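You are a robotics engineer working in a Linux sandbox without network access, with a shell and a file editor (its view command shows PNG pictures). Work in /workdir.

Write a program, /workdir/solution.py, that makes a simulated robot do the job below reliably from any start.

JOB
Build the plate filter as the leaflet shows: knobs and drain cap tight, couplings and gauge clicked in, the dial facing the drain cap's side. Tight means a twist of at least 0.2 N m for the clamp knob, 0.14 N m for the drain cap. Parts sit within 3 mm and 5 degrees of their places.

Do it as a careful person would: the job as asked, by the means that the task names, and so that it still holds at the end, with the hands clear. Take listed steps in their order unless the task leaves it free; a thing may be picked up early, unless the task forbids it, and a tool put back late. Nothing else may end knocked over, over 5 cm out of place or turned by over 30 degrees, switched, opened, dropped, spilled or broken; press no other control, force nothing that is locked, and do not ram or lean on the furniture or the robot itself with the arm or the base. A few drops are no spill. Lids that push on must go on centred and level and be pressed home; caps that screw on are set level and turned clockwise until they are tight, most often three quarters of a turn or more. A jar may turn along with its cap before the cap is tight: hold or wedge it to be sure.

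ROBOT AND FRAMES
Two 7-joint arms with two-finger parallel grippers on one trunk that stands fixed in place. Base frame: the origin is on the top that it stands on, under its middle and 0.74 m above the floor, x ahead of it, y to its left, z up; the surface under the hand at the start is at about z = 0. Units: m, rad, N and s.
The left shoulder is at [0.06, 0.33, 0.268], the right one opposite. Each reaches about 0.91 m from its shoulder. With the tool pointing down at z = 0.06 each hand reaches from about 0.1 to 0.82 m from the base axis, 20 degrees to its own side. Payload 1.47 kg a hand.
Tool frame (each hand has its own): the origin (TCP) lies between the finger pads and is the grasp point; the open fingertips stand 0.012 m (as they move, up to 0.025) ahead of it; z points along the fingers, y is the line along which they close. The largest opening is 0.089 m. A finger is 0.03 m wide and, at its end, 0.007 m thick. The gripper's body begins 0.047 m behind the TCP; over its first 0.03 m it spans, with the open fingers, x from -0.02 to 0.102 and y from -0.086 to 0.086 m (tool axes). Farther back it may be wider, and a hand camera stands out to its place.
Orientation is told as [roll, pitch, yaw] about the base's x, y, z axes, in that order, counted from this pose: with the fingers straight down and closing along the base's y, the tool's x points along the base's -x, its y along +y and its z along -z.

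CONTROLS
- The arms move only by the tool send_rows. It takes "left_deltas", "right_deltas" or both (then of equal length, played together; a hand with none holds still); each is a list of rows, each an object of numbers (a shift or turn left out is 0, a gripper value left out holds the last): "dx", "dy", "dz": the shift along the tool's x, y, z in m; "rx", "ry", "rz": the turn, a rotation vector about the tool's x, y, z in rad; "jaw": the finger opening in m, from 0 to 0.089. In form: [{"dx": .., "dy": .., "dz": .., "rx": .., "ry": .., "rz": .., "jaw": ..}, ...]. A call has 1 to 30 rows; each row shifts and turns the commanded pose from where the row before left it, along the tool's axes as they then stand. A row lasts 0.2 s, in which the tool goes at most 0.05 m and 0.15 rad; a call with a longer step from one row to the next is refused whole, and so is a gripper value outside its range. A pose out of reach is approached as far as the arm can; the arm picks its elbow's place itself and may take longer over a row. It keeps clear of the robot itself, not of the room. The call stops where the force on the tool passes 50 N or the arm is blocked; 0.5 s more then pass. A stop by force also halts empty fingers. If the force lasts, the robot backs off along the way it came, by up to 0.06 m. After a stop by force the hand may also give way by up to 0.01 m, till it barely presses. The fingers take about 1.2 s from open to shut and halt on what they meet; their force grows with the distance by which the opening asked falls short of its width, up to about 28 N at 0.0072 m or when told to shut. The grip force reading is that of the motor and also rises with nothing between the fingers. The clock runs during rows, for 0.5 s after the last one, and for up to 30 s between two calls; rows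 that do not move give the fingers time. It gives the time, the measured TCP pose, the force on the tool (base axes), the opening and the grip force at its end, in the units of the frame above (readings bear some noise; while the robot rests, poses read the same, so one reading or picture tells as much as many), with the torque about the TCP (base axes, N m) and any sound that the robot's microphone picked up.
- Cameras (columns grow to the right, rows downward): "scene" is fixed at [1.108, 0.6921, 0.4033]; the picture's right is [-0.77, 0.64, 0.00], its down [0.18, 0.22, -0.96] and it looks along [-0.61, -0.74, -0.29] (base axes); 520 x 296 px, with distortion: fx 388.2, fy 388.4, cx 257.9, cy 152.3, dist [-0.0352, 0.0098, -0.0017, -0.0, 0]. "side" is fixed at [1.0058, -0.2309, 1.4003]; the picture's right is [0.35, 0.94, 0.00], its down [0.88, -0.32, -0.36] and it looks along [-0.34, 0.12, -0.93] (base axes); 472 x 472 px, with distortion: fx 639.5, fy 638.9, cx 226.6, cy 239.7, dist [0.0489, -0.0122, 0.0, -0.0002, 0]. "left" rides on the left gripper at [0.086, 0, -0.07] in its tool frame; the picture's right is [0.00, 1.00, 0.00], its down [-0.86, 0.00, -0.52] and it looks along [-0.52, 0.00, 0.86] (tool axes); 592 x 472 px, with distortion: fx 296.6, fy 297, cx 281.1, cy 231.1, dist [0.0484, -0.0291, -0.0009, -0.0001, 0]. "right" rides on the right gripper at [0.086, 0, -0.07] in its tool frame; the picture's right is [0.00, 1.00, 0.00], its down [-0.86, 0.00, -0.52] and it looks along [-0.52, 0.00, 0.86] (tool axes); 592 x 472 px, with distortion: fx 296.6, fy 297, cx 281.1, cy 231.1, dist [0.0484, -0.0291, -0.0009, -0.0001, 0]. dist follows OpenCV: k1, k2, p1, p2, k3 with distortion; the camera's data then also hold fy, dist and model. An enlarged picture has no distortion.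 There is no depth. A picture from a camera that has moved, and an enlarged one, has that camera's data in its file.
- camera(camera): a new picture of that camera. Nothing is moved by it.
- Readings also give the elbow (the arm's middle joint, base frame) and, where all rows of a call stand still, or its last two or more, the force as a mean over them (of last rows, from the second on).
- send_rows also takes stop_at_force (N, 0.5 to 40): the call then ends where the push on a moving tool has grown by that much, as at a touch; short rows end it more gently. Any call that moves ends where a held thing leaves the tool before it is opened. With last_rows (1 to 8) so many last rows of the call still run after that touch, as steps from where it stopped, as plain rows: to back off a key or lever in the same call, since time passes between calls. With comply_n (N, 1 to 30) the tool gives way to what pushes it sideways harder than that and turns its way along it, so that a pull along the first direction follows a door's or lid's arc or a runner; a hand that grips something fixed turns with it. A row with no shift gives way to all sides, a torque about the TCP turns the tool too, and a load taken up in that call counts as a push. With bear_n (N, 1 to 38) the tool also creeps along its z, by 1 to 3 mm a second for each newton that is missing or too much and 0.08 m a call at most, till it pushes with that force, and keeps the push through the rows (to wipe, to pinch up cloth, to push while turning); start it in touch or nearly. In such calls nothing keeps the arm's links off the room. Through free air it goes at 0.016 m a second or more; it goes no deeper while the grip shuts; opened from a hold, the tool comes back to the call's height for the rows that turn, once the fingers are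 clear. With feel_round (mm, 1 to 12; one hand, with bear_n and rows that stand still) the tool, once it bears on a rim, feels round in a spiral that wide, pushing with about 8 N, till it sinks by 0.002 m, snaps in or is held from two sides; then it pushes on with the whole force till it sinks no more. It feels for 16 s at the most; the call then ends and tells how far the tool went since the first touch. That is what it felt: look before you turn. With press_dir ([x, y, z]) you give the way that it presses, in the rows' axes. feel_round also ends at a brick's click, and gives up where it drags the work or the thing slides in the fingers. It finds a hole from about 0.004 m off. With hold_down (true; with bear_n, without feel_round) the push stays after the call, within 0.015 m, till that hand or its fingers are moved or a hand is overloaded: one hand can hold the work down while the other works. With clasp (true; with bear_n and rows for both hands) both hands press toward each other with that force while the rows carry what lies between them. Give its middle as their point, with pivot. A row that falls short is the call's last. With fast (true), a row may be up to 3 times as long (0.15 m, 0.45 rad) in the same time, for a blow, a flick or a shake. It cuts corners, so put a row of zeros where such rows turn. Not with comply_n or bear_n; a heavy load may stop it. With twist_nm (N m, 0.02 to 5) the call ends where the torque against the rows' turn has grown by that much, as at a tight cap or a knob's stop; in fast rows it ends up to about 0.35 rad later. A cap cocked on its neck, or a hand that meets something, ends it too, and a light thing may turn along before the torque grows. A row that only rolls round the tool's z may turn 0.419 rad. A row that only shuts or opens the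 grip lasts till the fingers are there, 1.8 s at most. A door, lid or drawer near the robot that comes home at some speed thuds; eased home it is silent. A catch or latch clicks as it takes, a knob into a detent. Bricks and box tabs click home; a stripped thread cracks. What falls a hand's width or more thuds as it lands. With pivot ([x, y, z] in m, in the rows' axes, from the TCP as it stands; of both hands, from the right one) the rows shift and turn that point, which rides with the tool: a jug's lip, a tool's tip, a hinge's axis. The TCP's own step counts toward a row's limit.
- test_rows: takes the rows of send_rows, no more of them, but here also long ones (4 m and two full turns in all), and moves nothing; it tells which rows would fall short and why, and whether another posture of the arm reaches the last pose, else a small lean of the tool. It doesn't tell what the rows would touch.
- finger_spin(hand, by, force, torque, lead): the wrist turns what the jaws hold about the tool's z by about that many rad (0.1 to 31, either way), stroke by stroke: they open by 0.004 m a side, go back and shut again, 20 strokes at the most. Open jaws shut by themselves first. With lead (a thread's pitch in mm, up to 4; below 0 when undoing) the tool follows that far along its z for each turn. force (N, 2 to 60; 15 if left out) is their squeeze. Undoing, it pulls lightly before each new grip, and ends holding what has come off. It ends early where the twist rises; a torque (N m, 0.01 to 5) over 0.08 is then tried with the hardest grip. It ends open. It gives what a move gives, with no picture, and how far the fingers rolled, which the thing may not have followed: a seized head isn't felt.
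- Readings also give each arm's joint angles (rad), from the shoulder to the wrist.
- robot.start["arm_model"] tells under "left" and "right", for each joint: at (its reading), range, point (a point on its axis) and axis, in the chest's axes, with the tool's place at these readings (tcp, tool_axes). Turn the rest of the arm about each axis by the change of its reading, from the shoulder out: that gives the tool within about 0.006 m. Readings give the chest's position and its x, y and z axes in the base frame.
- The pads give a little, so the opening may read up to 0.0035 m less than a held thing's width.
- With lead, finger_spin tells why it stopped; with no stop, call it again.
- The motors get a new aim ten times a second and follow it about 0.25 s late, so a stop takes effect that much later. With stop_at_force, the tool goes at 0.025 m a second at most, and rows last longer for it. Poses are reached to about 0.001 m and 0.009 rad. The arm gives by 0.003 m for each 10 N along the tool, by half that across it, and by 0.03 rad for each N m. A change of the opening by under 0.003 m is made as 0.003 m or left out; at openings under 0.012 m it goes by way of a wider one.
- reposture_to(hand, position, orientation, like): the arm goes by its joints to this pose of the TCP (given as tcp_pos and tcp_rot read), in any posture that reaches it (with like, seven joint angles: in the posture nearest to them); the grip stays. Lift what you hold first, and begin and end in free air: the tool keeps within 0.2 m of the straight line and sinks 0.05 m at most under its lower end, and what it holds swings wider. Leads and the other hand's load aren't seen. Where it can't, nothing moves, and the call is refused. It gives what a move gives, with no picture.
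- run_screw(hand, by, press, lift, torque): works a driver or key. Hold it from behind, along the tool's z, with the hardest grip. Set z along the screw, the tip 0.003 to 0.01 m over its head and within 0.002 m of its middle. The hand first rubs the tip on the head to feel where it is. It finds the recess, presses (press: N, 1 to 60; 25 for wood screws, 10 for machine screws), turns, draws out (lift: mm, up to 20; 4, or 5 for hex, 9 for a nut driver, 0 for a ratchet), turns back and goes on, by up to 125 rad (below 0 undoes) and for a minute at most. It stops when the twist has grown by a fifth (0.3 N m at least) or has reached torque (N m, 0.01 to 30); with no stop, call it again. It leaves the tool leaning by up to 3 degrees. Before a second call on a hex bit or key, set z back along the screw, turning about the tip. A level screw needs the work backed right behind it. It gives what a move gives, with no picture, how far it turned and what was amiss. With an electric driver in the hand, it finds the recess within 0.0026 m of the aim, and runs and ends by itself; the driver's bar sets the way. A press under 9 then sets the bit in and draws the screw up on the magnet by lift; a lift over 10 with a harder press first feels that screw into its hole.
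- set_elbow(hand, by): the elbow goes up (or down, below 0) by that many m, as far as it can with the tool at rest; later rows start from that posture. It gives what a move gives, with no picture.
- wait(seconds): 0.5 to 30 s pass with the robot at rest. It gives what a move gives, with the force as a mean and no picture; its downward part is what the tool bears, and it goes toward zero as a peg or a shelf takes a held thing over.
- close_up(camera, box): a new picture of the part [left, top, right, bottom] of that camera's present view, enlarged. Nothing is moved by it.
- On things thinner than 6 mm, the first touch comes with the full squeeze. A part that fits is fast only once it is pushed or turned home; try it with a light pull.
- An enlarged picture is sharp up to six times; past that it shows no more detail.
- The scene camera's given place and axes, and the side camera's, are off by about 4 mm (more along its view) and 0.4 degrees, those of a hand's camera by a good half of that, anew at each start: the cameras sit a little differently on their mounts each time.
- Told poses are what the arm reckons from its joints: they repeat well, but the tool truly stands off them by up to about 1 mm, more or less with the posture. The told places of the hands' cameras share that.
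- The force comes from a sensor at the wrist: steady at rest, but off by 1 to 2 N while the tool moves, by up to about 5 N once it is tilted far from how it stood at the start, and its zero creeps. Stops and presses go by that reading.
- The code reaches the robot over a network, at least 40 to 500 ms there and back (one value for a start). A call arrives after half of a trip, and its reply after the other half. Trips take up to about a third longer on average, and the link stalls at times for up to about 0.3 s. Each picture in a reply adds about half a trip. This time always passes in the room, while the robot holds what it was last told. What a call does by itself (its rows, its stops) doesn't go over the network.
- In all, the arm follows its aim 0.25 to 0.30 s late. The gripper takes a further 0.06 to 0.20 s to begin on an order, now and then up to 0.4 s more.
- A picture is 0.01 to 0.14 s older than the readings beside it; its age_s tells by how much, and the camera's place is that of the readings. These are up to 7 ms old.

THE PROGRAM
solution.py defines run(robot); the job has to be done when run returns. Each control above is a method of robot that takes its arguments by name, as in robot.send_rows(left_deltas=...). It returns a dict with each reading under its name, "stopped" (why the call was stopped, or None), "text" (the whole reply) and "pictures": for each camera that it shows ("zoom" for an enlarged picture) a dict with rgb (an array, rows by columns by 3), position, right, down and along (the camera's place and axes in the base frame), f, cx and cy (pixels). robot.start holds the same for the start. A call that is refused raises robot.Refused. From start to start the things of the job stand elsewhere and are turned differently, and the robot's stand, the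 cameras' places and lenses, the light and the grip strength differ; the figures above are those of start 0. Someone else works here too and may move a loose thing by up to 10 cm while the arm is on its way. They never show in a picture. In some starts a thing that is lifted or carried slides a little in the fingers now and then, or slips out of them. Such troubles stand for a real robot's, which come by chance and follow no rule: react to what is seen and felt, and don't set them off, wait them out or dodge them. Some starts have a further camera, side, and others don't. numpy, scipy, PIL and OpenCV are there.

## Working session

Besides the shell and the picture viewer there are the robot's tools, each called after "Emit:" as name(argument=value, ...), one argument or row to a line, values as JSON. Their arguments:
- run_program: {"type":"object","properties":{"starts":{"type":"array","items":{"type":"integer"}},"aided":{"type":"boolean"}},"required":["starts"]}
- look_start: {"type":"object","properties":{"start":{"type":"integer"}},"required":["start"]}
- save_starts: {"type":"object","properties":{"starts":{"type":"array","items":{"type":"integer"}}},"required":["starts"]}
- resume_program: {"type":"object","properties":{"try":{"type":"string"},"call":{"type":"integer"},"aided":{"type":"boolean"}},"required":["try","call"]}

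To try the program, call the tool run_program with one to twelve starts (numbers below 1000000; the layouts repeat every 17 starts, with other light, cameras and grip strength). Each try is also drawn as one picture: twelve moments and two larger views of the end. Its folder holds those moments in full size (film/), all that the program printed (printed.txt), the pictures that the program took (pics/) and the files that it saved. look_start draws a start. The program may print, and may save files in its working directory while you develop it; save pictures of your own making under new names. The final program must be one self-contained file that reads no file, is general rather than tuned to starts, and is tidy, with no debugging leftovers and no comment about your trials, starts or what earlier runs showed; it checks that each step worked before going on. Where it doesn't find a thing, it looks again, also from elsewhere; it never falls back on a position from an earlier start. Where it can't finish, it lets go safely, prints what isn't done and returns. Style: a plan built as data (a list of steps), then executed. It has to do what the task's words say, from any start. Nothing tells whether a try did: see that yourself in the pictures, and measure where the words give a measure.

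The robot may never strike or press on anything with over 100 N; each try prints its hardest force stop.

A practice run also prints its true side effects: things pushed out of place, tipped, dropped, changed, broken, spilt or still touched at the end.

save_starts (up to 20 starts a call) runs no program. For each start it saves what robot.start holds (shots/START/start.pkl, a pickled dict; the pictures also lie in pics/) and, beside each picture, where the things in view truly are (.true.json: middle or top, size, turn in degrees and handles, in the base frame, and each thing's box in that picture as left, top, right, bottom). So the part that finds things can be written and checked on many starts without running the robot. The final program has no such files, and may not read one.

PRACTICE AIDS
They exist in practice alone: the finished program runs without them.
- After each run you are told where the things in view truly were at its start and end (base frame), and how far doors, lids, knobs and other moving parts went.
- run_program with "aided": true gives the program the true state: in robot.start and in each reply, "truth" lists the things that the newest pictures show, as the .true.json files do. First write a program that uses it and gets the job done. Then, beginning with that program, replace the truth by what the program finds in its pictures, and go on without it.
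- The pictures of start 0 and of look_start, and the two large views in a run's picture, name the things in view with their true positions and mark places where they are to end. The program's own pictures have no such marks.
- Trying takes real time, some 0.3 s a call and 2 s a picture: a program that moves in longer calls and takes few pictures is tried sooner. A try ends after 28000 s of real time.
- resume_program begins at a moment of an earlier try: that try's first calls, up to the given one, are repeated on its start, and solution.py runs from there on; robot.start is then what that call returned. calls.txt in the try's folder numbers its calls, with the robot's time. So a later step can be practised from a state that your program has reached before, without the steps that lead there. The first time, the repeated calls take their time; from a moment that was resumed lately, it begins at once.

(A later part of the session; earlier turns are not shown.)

Emit:
run_program(
  starts=[0,4,8,15,16,5,7,10,11,12,13,14],
  aided=true,
)

```text
start 0: the program ran to its end; ended at 1303 s after 956 calls; force stops 0; side effects: none; picture: runs/036_start0/film.png
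truly, at the start (base frame, m): feed plate middle [0.535, -0.27, 0.021], turned 90.0 degrees; coarse pad middle [0.645, 0.23, 0.019], turned 90.0 degrees; drain plate middle [0.635, -0.415, 0.021], turned 90.0 degrees; coarse pad middle [0.565, 0.07, 0.019], turned 90.0 degrees; feed plate middle [0.435, -0.415, 0.021], turned 90.0 degrees; fine pad middle [0.645, 0.07, 0.019], turned 90.0 degrees; drain plate middle [0.635, -0.27, 0.021], turned 90.0 degrees; fine pad middle [0.565, 0.15, 0.019], turned 90.0 degrees; feed plate middle [0.535, -0.415, 0.021], turned 90.0 degrees; fine pad middle [0.645, 0.15, 0.019], turned 90.0 degrees; filter head middle [0.435, -0.27, 0.03], turned 90.0 degrees; clamp knob middle [0.709, 0.142, 0.015], turned 55.0 degrees; clamp knob middle [0.475, 0.163, 0.023], turned 49.0 degrees; inlet coupling middle [0.649, -0.007, 0.018], turned 124.0 degrees; outlet coupling middle [0.636, -0.074, 0.018], turned -36.0 degrees; drain cap middle [0.589, 0.289, 0.017], turned 161.0 degrees
truly, at the end (base frame, m): feed plate middle [0.501, -0.08, 0.043], turned 90.0 degrees; coarse pad middle [0.5, -0.081, 0.063], turned 15.0 degrees; drain plate middle [0.5, -0.08, 0.085], turned 90.0 degrees; coarse pad middle [0.5, -0.08, 0.049], turned -101.0 degrees; feed plate middle [0.5, -0.08, 0.099], turned 90.0 degrees; fine pad middle [0.5, -0.08, 0.105], turned 0.0 degrees; drain plate middle [0.499, -0.08, 0.057], turned 90.0 degrees; fine pad middle [0.5, -0.081, 0.077], turned 76.0 degrees; feed plate middle [0.5, -0.08, 0.071], turned 90.0 degrees; fine pad middle [0.5, -0.08, 0.091], turned 15.0 degrees; filter head middle [0.499, -0.08, 0.122], turned 90.0 degrees; clamp knob middle [0.5, -0.038, 0.136], turned -76.0 degrees; clamp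 knob middle [0.5, -0.122, 0.137], turned -56.0 degrees; inlet coupling middle [0.565, -0.142, 0.055], turned -98.0 degrees; outlet coupling middle [0.566, -0.018, 0.055], turned 137.0 degrees; drain cap middle [0.566, -0.08, 0.038], turned -124.0 degrees
DONE

start 4: the program ran to its end; ended at 1351 s after 1000 calls; force stops 0; side effects: none; picture: runs/036_start4/film.png
truly, at the start (base frame, m): feed plate middle [0.535, -0.27, 0.021], turned 90.0 degrees; coarse pad middle [0.645, 0.23, 0.019], turned 90.0 degrees; drain plate middle [0.635, -0.415, 0.021], turned 90.0 degrees; coarse pad middle [0.565, 0.07, 0.019], turned 90.0 degrees; feed plate middle [0.435, -0.415, 0.021], turned 90.0 degrees; fine pad middle [0.645, 0.07, 0.019], turned 90.0 degrees; drain plate middle [0.635, -0.27, 0.021], turned 90.0 degrees; fine pad middle [0.565, 0.15, 0.019], turned 90.0 degrees; feed plate middle [0.535, -0.415, 0.021], turned 90.0 degrees; fine pad middle [0.645, 0.15, 0.019], turned 90.0 degrees; filter head middle [0.435, -0.27, 0.03], turned 90.0 degrees; clamp knob middle [0.629, -0.091, 0.023], turned -22.0 degrees; clamp knob middle [0.305, 0.166, 0.015], turned 35.0 degrees; inlet coupling middle [0.629, -0.037, 0.018], turned -125.0 degrees; outlet coupling middle [0.388, 0.061, 0.018], turned -47.0 degrees; drain cap middle [0.527, 0.203, 0.017], turned 108.0 degrees
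truly, at the end (base frame, m): feed plate middle [0.501, -0.08, 0.044], turned 90.0 degrees; coarse pad middle [0.5, -0.08, 0.063], turned 30.0 degrees; drain plate middle [0.499, -0.08, 0.085], turned 90.0 degrees; coarse pad middle [0.5, -0.08, 0.049], turned 0.0 degrees; feed plate middle [0.5, -0.08, 0.099], turned 90.0 degrees; fine pad middle [0.499, -0.08, 0.105], turned 76.0 degrees; drain plate middle [0.5, -0.08, 0.057], turned 90.0 degrees; fine pad middle [0.501, -0.08, 0.077], turned -11.0 degrees; feed plate middle [0.5, -0.08, 0.071], turned 90.0 degrees; fine pad middle [0.5, -0.081, 0.091], turned 30.0 degrees; filter head middle [0.5, -0.08, 0.122], turned 90.0 degrees; clamp knob middle [0.5, -0.038, 0.136], turned -68.0 degrees; clamp knob middle [0.5, -0.122, 0.137], turned 30.0 degrees; inlet coupling middle [0.566, -0.142, 0.055], turned -83.0 degrees; outlet coupling middle [0.566, -0.018, 0.055], turned 83.0 degrees; drain cap middle [0.566, -0.08, 0.038], turned -177.0 degrees
DONE

start 8: the program ran to its end; ended at 1562 s after 1002 calls; force stops 0; side effects: none; picture: runs/036_start8/film.png
truly, at the start (base frame, m): feed plate middle [0.535, -0.17, 0.021], turned 90.0 degrees; coarse pad middle [0.645, 0.33, 0.019], turned 90.0 degrees; drain plate middle [0.635, -0.315, 0.021], turned 90.0 degrees; coarse pad middle [0.565, 0.17, 0.019], turned 90.0 degrees; feed plate middle [0.435, -0.315, 0.021], turned 90.0 degrees; fine pad middle [0.645, 0.17, 0.019], turned 90.0 degrees; drain plate middle [0.635, -0.17, 0.021], turned 90.0 degrees; fine pad middle [0.565, 0.25, 0.019], turned 90.0 degrees; feed plate middle [0.535, -0.315, 0.021], turned 90.0 degrees; fine pad middle [0.645, 0.25, 0.019], turned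 90.0 degrees; filter head middle [0.419, -0.188, 0.029], turned -160.0 degrees; clamp knob middle [0.663, 0.1, 0.023], turned 118.0 degrees; clamp knob middle [0.406, 0.068, 0.023], turned -5.0 degrees; inlet coupling middle [0.465, 0.187, 0.018], turned 35.0 degrees; outlet coupling middle [0.438, 0.242, 0.018], turned 66.0 degrees; drain cap middle [0.622, 0.389, 0.017], turned -67.0 degrees
truly, at the end (base frame, m): feed plate middle [0.5, 0.02, 0.071], turned 90.0 degrees; coarse pad middle [0.5, 0.02, 0.063], turned -119.0 degrees; drain plate middle [0.501, 0.02, 0.057], turned 90.0 degrees; coarse pad middle [0.5, 0.02, 0.049], turned 79.0 degrees; feed plate middle [0.5, 0.02, 0.099], turned 90.0 degrees; fine pad middle [0.5, 0.02, 0.104], turned 0.0 degrees; drain plate middle [0.5, 0.02, 0.085], turned 90.0 degrees; fine pad middle [0.501, 0.02, 0.077], turned 77.0 degrees; feed plate middle [0.501, 0.021, 0.044], turned 90.0 degrees; fine pad middle [0.5, 0.02, 0.091], turned 92.0 degrees; filter head middle [0.5, 0.02, 0.122], turned -89.0 degrees; clamp knob middle [0.5, 0.062, 0.136], turned -33.0 degrees; clamp knob middle [0.5, -0.022, 0.136], turned -125.0 degrees; inlet coupling middle [0.566, -0.042, 0.055], turned 40.0 degrees; outlet coupling middle [0.566, 0.082, 0.055], turned 19.0 degrees; drain cap middle [0.566, 0.02, 0.038], turned -67.0 degrees
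DONE

start 15: the program ran to its end; ended at 1435 s after 1005 calls; force stops 0; side effects: none; picture: runs/036_start15/film.png
truly, at the start (base frame, m): feed plate middle [0.535, -0.17, 0.021], turned 90.0 degrees; coarse pad middle [0.645, 0.33, 0.019], turned 90.0 degrees; drain plate middle [0.635, -0.315, 0.021], turned 90.0 degrees; coarse pad middle [0.565, 0.17, 0.019], turned 90.0 degrees; feed plate middle [0.435, -0.315, 0.021], turned 90.0 degrees; fine pad middle [0.645, 0.17, 0.019], turned 90.0 degrees; drain plate middle [0.635, -0.17, 0.021], turned 90.0 degrees; fine pad middle [0.565, 0.25, 0.019], turned 90.0 degrees; feed plate middle [0.535, -0.315, 0.021], turned 90.0 degrees; fine pad middle [0.645, 0.25, 0.019], turned 90.0 degrees; filter head middle [0.435, -0.17, 0.03], turned 90.0 degrees; clamp knob middle [0.453, 0.236, 0.023], turned -123.0 degrees; clamp knob middle [0.653, 0.021, 0.023], turned 65.0 degrees; inlet coupling middle [0.378, 0.188, 0.018], turned -80.0 degrees; outlet coupling middle [0.394, 0.11, 0.018], turned -3.0 degrees; drain cap middle [0.497, 0.294, 0.017], turned -63.0 degrees
truly, at the end (base frame, m): feed plate middle [0.499, 0.019, 0.071], turned 90.0 degrees; coarse pad middle [0.5, 0.02, 0.049], turned 76.0 degrees; drain plate middle [0.501, 0.02, 0.057], turned 90.0 degrees; coarse pad middle [0.501, 0.02, 0.063], turned -132.0 degrees; feed plate middle [0.5, 0.02, 0.099], turned 90.0 degrees; fine pad middle [0.499, 0.02, 0.105], turned -119.0 degrees; drain plate middle [0.5, 0.02, 0.085], turned 90.0 degrees; fine pad middle [0.5, 0.019, 0.077], turned 0.0 degrees; feed plate middle [0.5, 0.02, 0.044], turned 90.0 degrees; fine pad middle [0.5, 0.019, 0.091], turned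 -8.0 degrees; filter head middle [0.5, 0.02, 0.122], turned 90.0 degrees; clamp knob middle [0.5, -0.022, 0.137], turned 134.0 degrees; clamp knob middle [0.5, 0.062, 0.136], turned -68.0 degrees; inlet coupling middle [0.566, -0.042, 0.055], turned 61.0 degrees; outlet coupling middle [0.566, 0.082, 0.055], turned 98.0 degrees; drain cap middle [0.566, 0.02, 0.038], turned -59.0 degrees
gauge in the head: something is in the fingers' way
DONE

start 16: the program ran to its end; ended at 1605 s after 1193 calls; force stops 0; side effects: none; picture: runs/036_start16/film.png
truly, at the start (base frame, m): feed plate middle [0.535, -0.17, 0.021], turned 90.0 degrees; coarse pad middle [0.645, 0.33, 0.019], turned 90.0 degrees; drain plate middle [0.635, -0.315, 0.021], turned 90.0 degrees; coarse pad middle [0.565, 0.17, 0.019], turned 90.0 degrees; feed plate middle [0.435, -0.315, 0.021], turned 90.0 degrees; fine pad middle [0.645, 0.17, 0.019], turned 90.0 degrees; drain plate middle [0.635, -0.17, 0.021], turned 90.0 degrees; fine pad middle [0.565, 0.25, 0.019], turned 90.0 degrees; feed plate middle [0.535, -0.315, 0.021], turned 90.0 degrees; fine pad middle [0.645, 0.25, 0.019], turned 90.0 degrees; filter head middle [0.392, -0.181, 0.027], turned -94.0 degrees; clamp knob middle [0.373, 0.123, 0.023], turned 160.0 degrees; clamp knob middle [0.46, 0.145, 0.023], turned 43.0 degrees; inlet coupling middle [0.438, 0.232, 0.018], turned -53.0 degrees; outlet coupling middle [0.406, -0.011, 0.018], turned 64.0 degrees; drain cap middle [0.552, 0.374, 0.017], turned 44.0 degrees
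truly, at the end (base frame, m): feed plate middle [0.501, 0.02, 0.071], turned 90.0 degrees; coarse pad middle [0.5, 0.02, 0.063], turned 91.0 degrees; drain plate middle [0.5, 0.02, 0.057], turned 90.0 degrees; coarse pad middle [0.499, 0.02, 0.049], turned 0.0 degrees; feed plate middle [0.5, 0.02, 0.099], turned 90.0 degrees; fine pad middle [0.499, 0.02, 0.105], turned 0.0 degrees; drain plate middle [0.5, 0.02, 0.085], turned 90.0 degrees; fine pad middle [0.5, 0.021, 0.077], turned -89.0 degrees; feed plate middle [0.499, 0.02, 0.044], turned 90.0 degrees; fine pad middle [0.5, 0.02, 0.091], turned 164.0 degrees; filter head middle [0.499, 0.019, 0.122], turned -90.0 degrees; clamp knob middle [0.5, -0.022, 0.137], turned -156.0 degrees; clamp knob middle [0.5, 0.062, 0.136], turned -68.0 degrees; inlet coupling middle [0.566, -0.042, 0.055], turned -67.0 degrees; outlet coupling middle [0.566, 0.082, 0.055], turned 67.0 degrees; drain cap middle [0.566, 0.02, 0.038], turned 122.0 degrees
gauge in the head: the gauge would not go down into place
DONE

start 5: the program ran to its end; ended at 1418 s after 1022 calls; force stops 0; side effects: none; picture: runs/036_start5/film.png
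truly, at the start (base frame, m): feed plate middle [0.535, -0.27, 0.021], turned 90.0 degrees; coarse pad middle [0.645, 0.23, 0.019], turned 90.0 degrees; drain plate middle [0.635, -0.415, 0.021], turned 90.0 degrees; coarse pad middle [0.565, 0.07, 0.019], turned 90.0 degrees; feed plate middle [0.435, -0.415, 0.021], turned 90.0 degrees; fine pad middle [0.645, 0.07, 0.019], turned 90.0 degrees; drain plate middle [0.635, -0.27, 0.021], turned 90.0 degrees; fine pad middle [0.565, 0.15, 0.019], turned 90.0 degrees; feed plate middle [0.535, -0.415, 0.021], turned 90.0 degrees; fine pad middle [0.645, 0.15, 0.019], turned 90.0 degrees; filter head middle [0.435, -0.27, 0.03], turned 90.0 degrees; clamp knob middle [0.382, -0.012, 0.023], turned 55.0 degrees; clamp knob middle [0.697, 0.059, 0.023], turned 170.0 degrees; inlet coupling middle [0.621, -0.018, 0.018], turned 6.0 degrees; outlet coupling middle [0.505, 0.097, 0.018], turned -169.0 degrees; drain cap middle [0.568, 0.276, 0.017], turned 69.0 degrees
truly, at the end (base frame, m): feed plate middle [0.5, -0.08, 0.044], turned 90.0 degrees; coarse pad middle [0.5, -0.081, 0.063], turned 61.0 degrees; drain plate middle [0.499, -0.08, 0.085], turned 90.0 degrees; coarse pad middle [0.5, -0.08, 0.049], turned 0.0 degrees; feed plate middle [0.499, -0.08, 0.099], turned 90.0 degrees; fine pad middle [0.5, -0.08, 0.105], turned 0.0 degrees; drain plate middle [0.501, -0.08, 0.057], turned 90.0 degrees; fine pad middle [0.5, -0.081, 0.077], turned 77.0 degrees; feed plate middle [0.5, -0.08, 0.071], turned 90.0 degrees; fine pad middle [0.5, -0.08, 0.091], turned 0.0 degrees; filter head middle [0.499, -0.08, 0.122], turned 90.0 degrees; clamp knob middle [0.5, -0.122, 0.137], turned -60.0 degrees; clamp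 knob middle [0.5, -0.038, 0.136], turned 35.0 degrees; inlet coupling middle [0.566, -0.142, 0.055], turned -68.0 degrees; outlet coupling middle [0.566, -0.018, 0.055], turned 91.0 degrees; drain cap middle [0.566, -0.08, 0.038], turned 144.0 degrees
blue coupling in its port: the blue coupling slipped out of the fingers
DONE

start 7: the program ran to its end; ended at 1429 s after 1009 calls; force stops 0; side effects: none; picture: runs/036_start7/film.png
truly, at the start (base frame, m): feed plate middle [0.535, -0.27, 0.021], turned 90.0 degrees; coarse pad middle [0.645, 0.23, 0.019], turned 90.0 degrees; drain plate middle [0.635, -0.415, 0.021], turned 90.0 degrees; coarse pad middle [0.565, 0.07, 0.019], turned 90.0 degrees; feed plate middle [0.435, -0.415, 0.021], turned 90.0 degrees; fine pad middle [0.645, 0.07, 0.019], turned 90.0 degrees; drain plate middle [0.635, -0.27, 0.021], turned 90.0 degrees; fine pad middle [0.565, 0.15, 0.019], turned 90.0 degrees; feed plate middle [0.535, -0.415, 0.021], turned 90.0 degrees; fine pad middle [0.645, 0.15, 0.019], turned 90.0 degrees; filter head middle [0.396, -0.232, 0.027], turned 92.0 degrees; clamp knob middle [0.623, -0.116, 0.023], turned -2.0 degrees; clamp knob middle [0.422, -0.037, 0.023], turned -14.0 degrees; inlet coupling middle [0.441, 0.068, 0.018], turned 78.0 degrees; outlet coupling middle [0.646, 0.018, 0.018], turned 172.0 degrees; drain cap middle [0.709, 0.187, 0.013], turned -62.0 degrees
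truly, at the end (base frame, m): feed plate middle [0.499, -0.08, 0.044], turned 90.0 degrees; coarse pad middle [0.5, -0.08, 0.063], turned 62.0 degrees; drain plate middle [0.5, -0.08, 0.085], turned 90.0 degrees; coarse pad middle [0.5, -0.08, 0.049], turned 0.0 degrees; feed plate middle [0.5, -0.081, 0.099], turned 90.0 degrees; fine pad middle [0.499, -0.081, 0.105], turned 76.0 degrees; drain plate middle [0.5, -0.081, 0.057], turned 90.0 degrees; fine pad middle [0.499, -0.08, 0.077], turned 76.0 degrees; feed plate middle [0.499, -0.081, 0.071], turned 90.0 degrees; fine pad middle [0.5, -0.081, 0.091], turned 30.0 degrees; filter head middle [0.499, -0.08, 0.122], turned 90.0 degrees; clamp knob middle [0.499, -0.038, 0.136], turned -66.0 degrees; clamp knob middle [0.499, -0.122, 0.137], turned -152.0 degrees; inlet coupling middle [0.565, -0.142, 0.055], turned -96.0 degrees; outlet coupling middle [0.565, -0.018, 0.055], turned 137.0 degrees; drain cap middle [0.565, -0.08, 0.038], turned 164.0 degrees
DONE

start 10: the program ran to its end; ended at 1919 s after 1134 calls; force stops 0; side effects: none; picture: runs/036_start10/film.png
truly, at the start (base frame, m): feed plate middle [0.535, -0.27, 0.021], turned 90.0 degrees; coarse pad middle [0.645, 0.23, 0.019], turned 90.0 degrees; drain plate middle [0.635, -0.415, 0.021], turned 90.0 degrees; coarse pad middle [0.565, 0.07, 0.019], turned 90.0 degrees; feed plate middle [0.435, -0.415, 0.021], turned 90.0 degrees; fine pad middle [0.645, 0.07, 0.019], turned 90.0 degrees; drain plate middle [0.635, -0.27, 0.021], turned 90.0 degrees; fine pad middle [0.565, 0.15, 0.019], turned 90.0 degrees; feed plate middle [0.535, -0.415, 0.021], turned 90.0 degrees; fine pad middle [0.645, 0.15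, 0.019], turned 90.0 degrees; filter head middle [0.435, -0.239, 0.03], turned -63.0 degrees; clamp knob middle [0.435, 0.071, 0.023], turned -67.0 degrees; clamp knob middle [0.315, 0.164, 0.015], turned 3.0 degrees; inlet coupling middle [0.635, -0.062, 0.018], turned -100.0 degrees; outlet coupling middle [0.394, -0.061, 0.018], turned 82.0 degrees; drain cap middle [0.549, 0.211, 0.017], turned -91.0 degrees
truly, at the end (base frame, m): feed plate middle [0.5, -0.081, 0.044], turned 90.0 degrees; coarse pad middle [0.499, -0.08, 0.063], turned 93.0 degrees; drain plate middle [0.5, -0.081, 0.085], turned 90.0 degrees; coarse pad middle [0.5, -0.08, 0.049], turned -8.0 degrees; feed plate middle [0.5, -0.08, 0.099], turned 90.0 degrees; fine pad middle [0.5, -0.081, 0.105], turned -15.0 degrees; drain plate middle [0.499, -0.08, 0.057], turned -90.0 degrees; fine pad middle [0.5, -0.081, 0.077], turned 62.0 degrees; feed plate middle [0.5, -0.081, 0.071], turned 90.0 degrees; fine pad middle [0.499, -0.081, 0.091], turned -15.0 degrees; filter head middle [0.499, -0.08, 0.122], turned -90.0 degrees; clamp knob middle [0.5, -0.038, 0.136], turned -178.0 degrees; clamp knob middle [0.499, -0.122, 0.136], turned -46.0 degrees; inlet coupling middle [0.565, -0.143, 0.055], turned -68.0 degrees; outlet coupling middle [0.566, -0.018, 0.055], turned 99.0 degrees; drain cap middle [0.566, -0.08, 0.038], turned -16.0 degrees
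layer 2: drain plate on the rods: the drain plate would not go down into place
head on the stack: something is in the fingers' way
DONE

start 11: the program ran to its end; ended at 1418 s after 998 calls; force stops 0; side effects: none; picture: runs/036_start11/film.png
truly, at the start (base frame, m): feed plate middle [0.535, -0.27, 0.021], turned 90.0 degrees; coarse pad middle [0.645, 0.23, 0.019], turned 90.0 degrees; drain plate middle [0.635, -0.415, 0.021], turned 90.0 degrees; coarse pad middle [0.565, 0.07, 0.019], turned 90.0 degrees; feed plate middle [0.435, -0.415, 0.021], turned 90.0 degrees; fine pad middle [0.645, 0.07, 0.019], turned 90.0 degrees; drain plate middle [0.635, -0.27, 0.021], turned 90.0 degrees; fine pad middle [0.565, 0.15, 0.019], turned 90.0 degrees; feed plate middle [0.535, -0.415, 0.021], turned 90.0 degrees; fine pad middle [0.645, 0.15, 0.019], turned 90.0 degrees; filter head middle [0.398, -0.214, 0.027], turned 93.0 degrees; clamp knob middle [0.432, -0.117, 0.023], turned 4.0 degrees; clamp knob middle [0.665, -0.028, 0.023], turned 7.0 degrees; inlet coupling middle [0.644, -0.087, 0.018], turned -16.0 degrees; outlet coupling middle [0.381, 0.045, 0.018], turned -155.0 degrees; drain cap middle [0.531, 0.206, 0.017], turned 126.0 degrees
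truly, at the end (base frame, m): feed plate middle [0.5, -0.08, 0.044], turned 90.0 degrees; coarse pad middle [0.501, -0.081, 0.063], turned 91.0 degrees; drain plate middle [0.5, -0.08, 0.085], turned 90.0 degrees; coarse pad middle [0.5, -0.08, 0.049], turned 76.0 degrees; feed plate middle [0.5, -0.08, 0.099], turned 90.0 degrees; fine pad middle [0.5, -0.081, 0.105], turned 0.0 degrees; drain plate middle [0.5, -0.081, 0.057], turned 90.0 degrees; fine pad middle [0.5, -0.081, 0.077], turned 76.0 degrees; feed plate middle [0.5, -0.08, 0.071], turned 90.0 degrees; fine pad middle [0.5, -0.08, 0.091], turned 1.0 degrees; filter head middle [0.499, -0.08, 0.122], turned 90.0 degrees; clamp knob middle [0.5, -0.122, 0.136], turned 52.0 degrees; clamp knob middle [0.5, -0.038, 0.136], turned -129.0 degrees; inlet coupling middle [0.566, -0.142, 0.055], turned -87.0 degrees; outlet coupling middle [0.566, -0.018, 0.055], turned 70.0 degrees; drain cap middle [0.566, -0.08, 0.038], turned -159.0 degrees
DONE

start 12: the program ran to its end; ended at 622 s after 417 calls; force stops 0; side effects: none; picture: runs/036_start12/film.png
truly, at the start (base frame, m): feed plate middle [0.535, -0.07, 0.021], turned 90.0 degrees; coarse pad middle [0.645, 0.43, 0.019], turned 90.0 degrees; drain plate middle [0.635, -0.215, 0.021], turned 90.0 degrees; coarse pad middle [0.565, 0.27, 0.019], turned 90.0 degrees; feed plate middle [0.435, -0.215, 0.021], turned 90.0 degrees; fine pad middle [0.645, 0.27, 0.019], turned 90.0 degrees; drain plate middle [0.635, -0.07, 0.021], turned 90.0 degrees; fine pad middle [0.565, 0.35, 0.019], turned 90.0 degrees; feed plate middle [0.535, -0.215, 0.021], turned 90.0 degrees; fine pad middle [0.645, 0.35, 0.019], turned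 90.0 degrees; filter head middle [0.398, -0.02, 0.027], turned -76.0 degrees; clamp knob middle [0.378, 0.107, 0.023], turned -170.0 degrees; clamp knob middle [0.681, 0.191, 0.023], turned 163.0 degrees; inlet coupling middle [0.434, 0.248, 0.018], turned -87.0 degrees; outlet coupling middle [0.636, 0.157, 0.018], turned -71.0 degrees; drain cap middle [0.519, 0.416, 0.017], turned 12.0 degrees
truly, at the end (base frame, m): feed plate middle [0.535, -0.07, 0.021], turned 90.0 degrees; coarse pad middle [0.645, 0.43, 0.019], turned 90.0 degrees; drain plate middle [0.5, 0.12, 0.058], turned 90.0 degrees; coarse pad middle [0.501, 0.12, 0.049], turned 76.0 degrees; feed plate middle [0.435, -0.215, 0.021], turned 90.0 degrees; fine pad middle [0.645, 0.27, 0.019], turned 90.0 degrees; drain plate middle [0.635, -0.07, 0.021], turned 90.0 degrees; fine pad middle [0.565, 0.35, 0.019], turned 90.0 degrees; feed plate middle [0.501, 0.12, 0.044], turned 90.0 degrees; fine pad middle [0.645, 0.35, 0.019], turned 90.0 degrees; filter head middle [0.398, -0.02, 0.027], turned -76.0 degrees; clamp knob middle [0.378, 0.107, 0.023], turned -170.0 degrees; clamp knob middle [0.681, 0.191, 0.023], turned 163.0 degrees; inlet coupling middle [0.433, 0.245, 0.018], turned -112.0 degrees; outlet coupling middle [0.636, 0.154, 0.018], turned -86.0 degrees; drain cap middle [0.519, 0.416, 0.017], turned 12.0 degrees
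layer 2: coarse pad in its plate: there is no clear way to take the coarse pad to its place
layer 2: coarse pad in its plate: there is no clear way to take the coarse pad to its place
layer 2: coarse pad in its plate: there is no clear way to take the coarse pad to its place
layer 2: coarse pad in its plate: there is no clear way to take the coarse pad to its place
layer 2: coarse pad in its plate: there is no clear way to take the coarse pad to its place
layer 2: coarse pad in its plate: there is no clear way to take the coarse pad to its place

start 13: the program ran to its end; ended at 1619 s after 1113 calls; force stops 0; side effects: none; picture: runs/036_start13/film.png
truly, at the start (base frame, m): feed plate middle [0.535, -0.27, 0.021], turned 90.0 degrees; coarse pad middle [0.645, 0.23, 0.019], turned 90.0 degrees; drain plate middle [0.635, -0.415, 0.021], turned 90.0 degrees; coarse pad middle [0.565, 0.07, 0.019], turned 90.0 degrees; feed plate middle [0.435, -0.415, 0.021], turned 90.0 degrees; fine pad middle [0.645, 0.07, 0.019], turned 90.0 degrees; drain plate middle [0.635, -0.27, 0.021], turned 90.0 degrees; fine pad middle [0.565, 0.15, 0.019], turned 90.0 degrees; feed plate middle [0.535, -0.415, 0.021], turned 90.0 degrees; fine pad middle [0.645, 0.15, 0.019], turned 90.0 degrees; filter head middle [0.43, -0.308, 0.028], turned 8.0 degrees; clamp knob middle [0.681, -0.083, 0.023], turned 128.0 degrees; clamp knob middle [0.488, 0.079, 0.023], turned 48.0 degrees; inlet coupling middle [0.391, -0.094, 0.018], turned 59.0 degrees; outlet coupling middle [0.625, -0.013, 0.018], turned 15.0 degrees; drain cap middle [0.531, 0.205, 0.017], turned 162.0 degrees
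truly, at the end (base frame, m): feed plate middle [0.5, -0.08, 0.044], turned 90.0 degrees; coarse pad middle [0.499, -0.08, 0.063], turned 86.0 degrees; drain plate middle [0.499, -0.08, 0.085], turned 89.0 degrees; coarse pad middle [0.499, -0.081, 0.049], turned 0.0 degrees; feed plate middle [0.499, -0.08, 0.099], turned 91.0 degrees; fine pad middle [0.499, -0.08, 0.105], turned 77.0 degrees; drain plate middle [0.498, -0.08, 0.057], turned 90.0 degrees; fine pad middle [0.499, -0.08, 0.077], turned 77.0 degrees; feed plate middle [0.499, -0.08, 0.071], turned 90.0 degrees; fine pad middle [0.498, -0.08, 0.091], turned 10.0 degrees; filter head middle [0.499, -0.08, 0.122], turned 90.0 degrees; clamp knob middle [0.499, -0.038, 0.136], turned 42.0 degrees; clamp knob middle [0.499, -0.122, 0.137], turned -55.0 degrees; inlet coupling middle [0.565, -0.142, 0.055], turned -97.0 degrees; outlet coupling middle [0.565, -0.018, 0.055], turned 43.0 degrees; drain cap middle [0.565, -0.08, 0.038], turned 163.0 degrees
layer 2: coarse pad in its plate: the coarse pad slipped out of the fingers
layer 4: fine pad in its plate: the fine pad slipped out of the fingers
blue coupling in its port: the fingers missed the blue coupling
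DONE

start 14: the program ran to its end; ended at 1615 s after 1149 calls; force stops 0; side effects: none; picture: runs/036_start14/film.png
truly, at the start (base frame, m): feed plate middle [0.535, -0.27, 0.021], turned 90.0 degrees; coarse pad middle [0.645, 0.23, 0.019], turned 90.0 degrees; drain plate middle [0.635, -0.415, 0.021], turned 90.0 degrees; coarse pad middle [0.565, 0.07, 0.019], turned 90.0 degrees; feed plate middle [0.435, -0.415, 0.021], turned 90.0 degrees; fine pad middle [0.645, 0.07, 0.019], turned 90.0 degrees; drain plate middle [0.635, -0.27, 0.021], turned 90.0 degrees; fine pad middle [0.565, 0.15, 0.019], turned 90.0 degrees; feed plate middle [0.535, -0.415, 0.021], turned 90.0 degrees; fine pad middle [0.645, 0.15, 0.019], turned 90.0 degrees; filter head middle [0.41, -0.278, 0.028], turned 174.0 degrees; clamp knob middle [0.428, -0.039, 0.023], turned 82.0 degrees; clamp knob middle [0.485, 0.14, 0.023], turned 90.0 degrees; inlet coupling middle [0.725, 0.151, 0.01], turned 2.0 degrees; outlet coupling middle [0.422, 0.014, 0.018], turned -43.0 degrees; drain cap middle [0.515, 0.211, 0.017], turned -78.0 degrees
truly, at the end (base frame, m): feed plate middle [0.499, -0.08, 0.071], turned 90.0 degrees; coarse pad middle [0.5, -0.079, 0.063], turned 0.0 degrees; drain plate middle [0.499, -0.079, 0.057], turned 90.0 degrees; coarse pad middle [0.501, -0.079, 0.049], turned 180.0 degrees; feed plate middle [0.499, -0.079, 0.099], turned 90.0 degrees; fine pad middle [0.499, -0.08, 0.105], turned 75.0 degrees; drain plate middle [0.5, -0.079, 0.085], turned -90.0 degrees; fine pad middle [0.499, -0.08, 0.077], turned 92.0 degrees; feed plate middle [0.5, -0.079, 0.044], turned 90.0 degrees; fine pad middle [0.499, -0.08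, 0.091], turned -15.0 degrees; filter head middle [0.5, -0.08, 0.122], turned 90.0 degrees; clamp knob middle [0.5, -0.037, 0.136], turned -123.0 degrees; clamp knob middle [0.5, -0.121, 0.136], turned -69.0 degrees; inlet coupling middle [0.566, -0.141, 0.055], turned -64.0 degrees; outlet coupling middle [0.566, -0.017, 0.055], turned 87.0 degrees; drain cap middle [0.566, -0.079, 0.038], turned 45.0 degrees
layer 2: drain plate on the rods: the drain plate would not go down into place
DONE
```

```bash
cd /workdir; f(){ sed -E "s/\['stopped in row ([0-9]+)[^:]*: /STOP \1 /" | cut -c1-230; }; grep -E "leaflet|calibrate|mount" runs/036_start12/dbg.txt | f | tail -8; awk '/=== STEP 4/{p=1} p' runs/036_start12/dbg.txt | head -24 | f; for n in 0 4 8 15 16 5 7 10 11 12 13 14; do echo -n "$n: "; grep -E "calibrate" runs/036_start$n/dbg.txt | sed -n '1p;6p' | sed -E 's/.*calibrate (\S+) \((\S+) (\S+) (\S+)\|t\S+ y(\S+)\).*/\1:\2,\3,\4 y\5/' | tr '\n' ' '; grep " leaflet " runs/036_start$n/dbg.txt | sed -E 's/.*leaflet//' | tr '\n' ' '; echo "rep $(grep -c REPOSTURE runs/036_start$n/dbg.txt) missed $(grep -c MISSED runs/036_start$n/dbg.txt) leant $(grep -c leant runs/036_start$n/dbg.txt) mingap $(grep -oE ' g-?[0-9]+ F' runs/036_start$n/dbg.txt | tr -d ' gF' | sort -n | head -1)"; done
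```

```text
  40    54   58 mount [2.7 0.8 1.7] [-0.3   0.31 -0.24] [1.2841 1.2393 1.2019]
  99   128  137  calibrate 0.79 (500.2 118.5 7.1|t0.1 y-0.0) d [ 0.2 -1.3 -0.9] rot [-0. -0. -0.]
  99   128  139  calibrate 0.79 (500.2 118.5 7.1|t0.1 y-0.0) d [ 0.2 -1.3 -0.9] rot [-0.  -0.   0.7]
  99   128  140  calibrate 0.79 (500.2 118.5 7.1|t0.1 y-0.0) d [ 0.2 -1.3 -0.9] rot [-0.  -0.  -0.7]
  99   128  141  calibrate 0.79 (500.2 118.5 7.1|t0.1 y-0.0) d [-2.3 -1.3 -0.9] rot [-0. -0. -0.]
  99   128  142  calibrate 0.79 (500.2 118.5 7.1|t0.1 y-0.0) d [ 2.7 -1.3 -0.9] rot [-0. -0. -0.]
  99   128  142 mount [-1.5 -0.5 -0.1] [ 0.03 -0.11  0.22] [1.5067 1.381  1.3298]
 108   136  165 leaflet (302.1 62.7 0.0|t0.0 y10.5) cpu2.4
 197   284  438 === STEP 4 layer 2: coarse pad in its plate
 207   301  453 examine coarse pad 0.83 (644.8 429.6 16.3|t0.2 y7.3) d [ 0.  -0.1 -0.4] nv 2
 207   301  454 examine coarse pad 0.68 (644.8 429.6 16.3|t0.2 y1.3) d [ 0.  -0.1  0.1] nv 2
 207   301  454 polished coarse pad 0.83 (644.8 429.6 16.3|t0.2 y7.3) cpu0.1
 213   311  464 examine coarse pad 0.78 (644.8 429.7 15.7|t0.5 y13.8) d [ 0.   0.  -0.3] nv 2
 213   311  464 examine coarse pad 0.77 (644.8 429.7 15.7|t0.4 y1.4) d [ 0.  -0.1  0.2] nv 2
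 213   311  464 polished coarse pad 0.78 (644.8 429.7 15.7|t0.5 y13.8) cpu0.1
 219   320  473 examine coarse pad 0.84 (644.7 429.5 16.5|t0.1 y14.3) d [-0.1 -0.2  0.5] nv 2
 219   320  473 examine coarse pad 0.86 (644.7 429.5 16.5|t0.1 y-1.8) d [-0.  0.  0.] nv 2
 219   320  473 polished coarse pad 0.86 (644.7 429.5 16.5|t0.1 y-1.8) cpu0.1
 225   329  483 examine coarse pad 0.72 (644.9 429.7 16.2|t0.4 y-3.8) d [0.2 0.1 0.2] nv 2
 225   329  483 examine coarse pad 0.70 (644.9 429.7 16.2|t0.4 y0.7) d [ 0. -0.  0.] nv 2
 225   329  483 polished coarse pad 0.82 (644.9 429.7 16.2|t0.3 y-7.5) cpu0.1
 231   339  493 examine coarse pad 0.82 (644.7 429.5 16.4|t0.1 y-6.9) d [-0.2 -0.2  0.4] nv 2
 231   339  493 examine coarse pad 0.70 (644.7 429.4 16.4|t0.2 y1.8) d [-0.  -0.   0.1] nv 2
 231   339  493 polished coarse pad 0.82 (644.7 429.5 16.4|t0.1 y-6.9) cpu0.1
 231   339  493 TROUBLE Trouble('there is no clear way to take the coarse pad to its place')
 239   351  509 examine coarse pad 0.81 (644.8 429.7 16.1|t0.2 y-4.1) d [0.  0.2 0.1] nv 2
 239   351  509 examine coarse pad 0.82 (644.7 429.7 16.1|t0.2 y-3.8) d [ 0. -0.  0.] nv 2
 239   351  509 polished coarse pad 0.82 (644.7 429.7 16.1|t0.2 y-3.8) cpu0.1
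 245   360  519 examine coarse pad 0.81 (644.7 429.6 16.5|t0.2 y-3.5) d [-0.1 -0.1  0.5] nv 2
 245   360  519 examine coarse pad 0.81 (644.7 429.6 16.5|t0.2 y1.2) d [-0.  0.  0.] nv 2
 245   360  519 polished coarse pad 0.81 (644.7 429.6 16.5|t0.2 y1.2) cpu0.1
 251   369  530 examine coarse pad 0.68 (644.7 429.6 16.2|t0.3 y3.1) d [0.1 0.  0.2] nv 2
0: 0.70:499.7,-80.8,6.6 y-0.1 0.74:499.6,-80.0,6.9 y-0.0  (325.6 -128.0 0.0|t0.0 y4.5) cpu2.3 rep 23 missed 0 leant 0 mingap 16
4: 0.70:499.3,-79.9,6.4 y0.0 0.64:500.7,-80.4,6.0 y-0.1  (330.7 -112.2 0.0|t0.0 y-1.6) cpu2.3 rep 20 missed 1 leant 0 mingap 19
8: 0.75:500.4,19.7,8.0 y-0.0 0.78:501.5,19.5,7.3 y-0.1  (307.5 20.0 0.0|t0.0 y-7.6) cpu2.4 rep 24 missed 0 leant 0 mingap 11
15: 0.76:500.7,19.1,8.1 y-0.0 0.73:501.5,19.5,6.6 y-0.1  (303.4 -12.0 0.0|t0.0 y1.4) cpu2.4 rep 20 missed 0 leant 0 mingap 23
16: 0.65:500.1,18.8,6.0 y-0.2 0.72:500.1,18.8,7.3 y-0.1  (313.9 -60.8 0.0|t0.0 y2.9) cpu2.4 rep 20 missed 0 leant 0 mingap 22
5: 0.72:500.6,-80.5,6.6 y0.1 0.75:500.3,-80.0,6.9 y-0.1  (318.3 -103.8 0.0|t0.0 y-0.1) cpu2.3 rep 16 missed 0 leant 0 mingap 19
7: 0.73:500.5,-80.1,7.6 y0.1 0.75:500.1,-79.8,6.1 y-0.0  (326.1 -87.6 0.0|t0.0 y-1.5) cpu2.3 rep 17 missed 0 leant 0 mingap 22
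10: 0.74:500.0,-79.7,7.4 y0.0 0.69:500.1,-80.6,6.6 y-0.1  (338.0 -136.4 0.0|t0.0 y-1.6) cpu2.4 rep 15 missed 0 leant 0 mingap 23
11: 0.69:500.3,-79.4,6.7 y0.0 0.80:500.2,-81.3,6.4 y-0.0  (294.2 -41.2 0.0|t0.0 y-0.0) cpu2.2 rep 17 missed 0 leant 0 mingap 13
12: 0.55:500.2,120.1,7.0 y-0.0 0.79:500.2,118.5,7.1 y-0.0  (302.1 62.7 0.0|t0.0 y10.5) cpu2.4 rep 24 missed 0 leant 0 mingap 22
13: 0.65:498.3,-80.4,7.2 y-0.1 0.70:498.7,-80.5,6.9 y-0.1  (304.9 31.9 0.0|t0.0 y8.9) cpu2.5 rep 17 missed 0 leant 0 mingap 17
14: 0.57:498.7,-80.6,5.6 y-0.3 0.62:500.5,-78.8,5.9 y-0.1  (334.4 -126.4 0.0|t0.0 y-0.1) cpu2.3 rep 17 missed 0 leant 0 mingap 21
```

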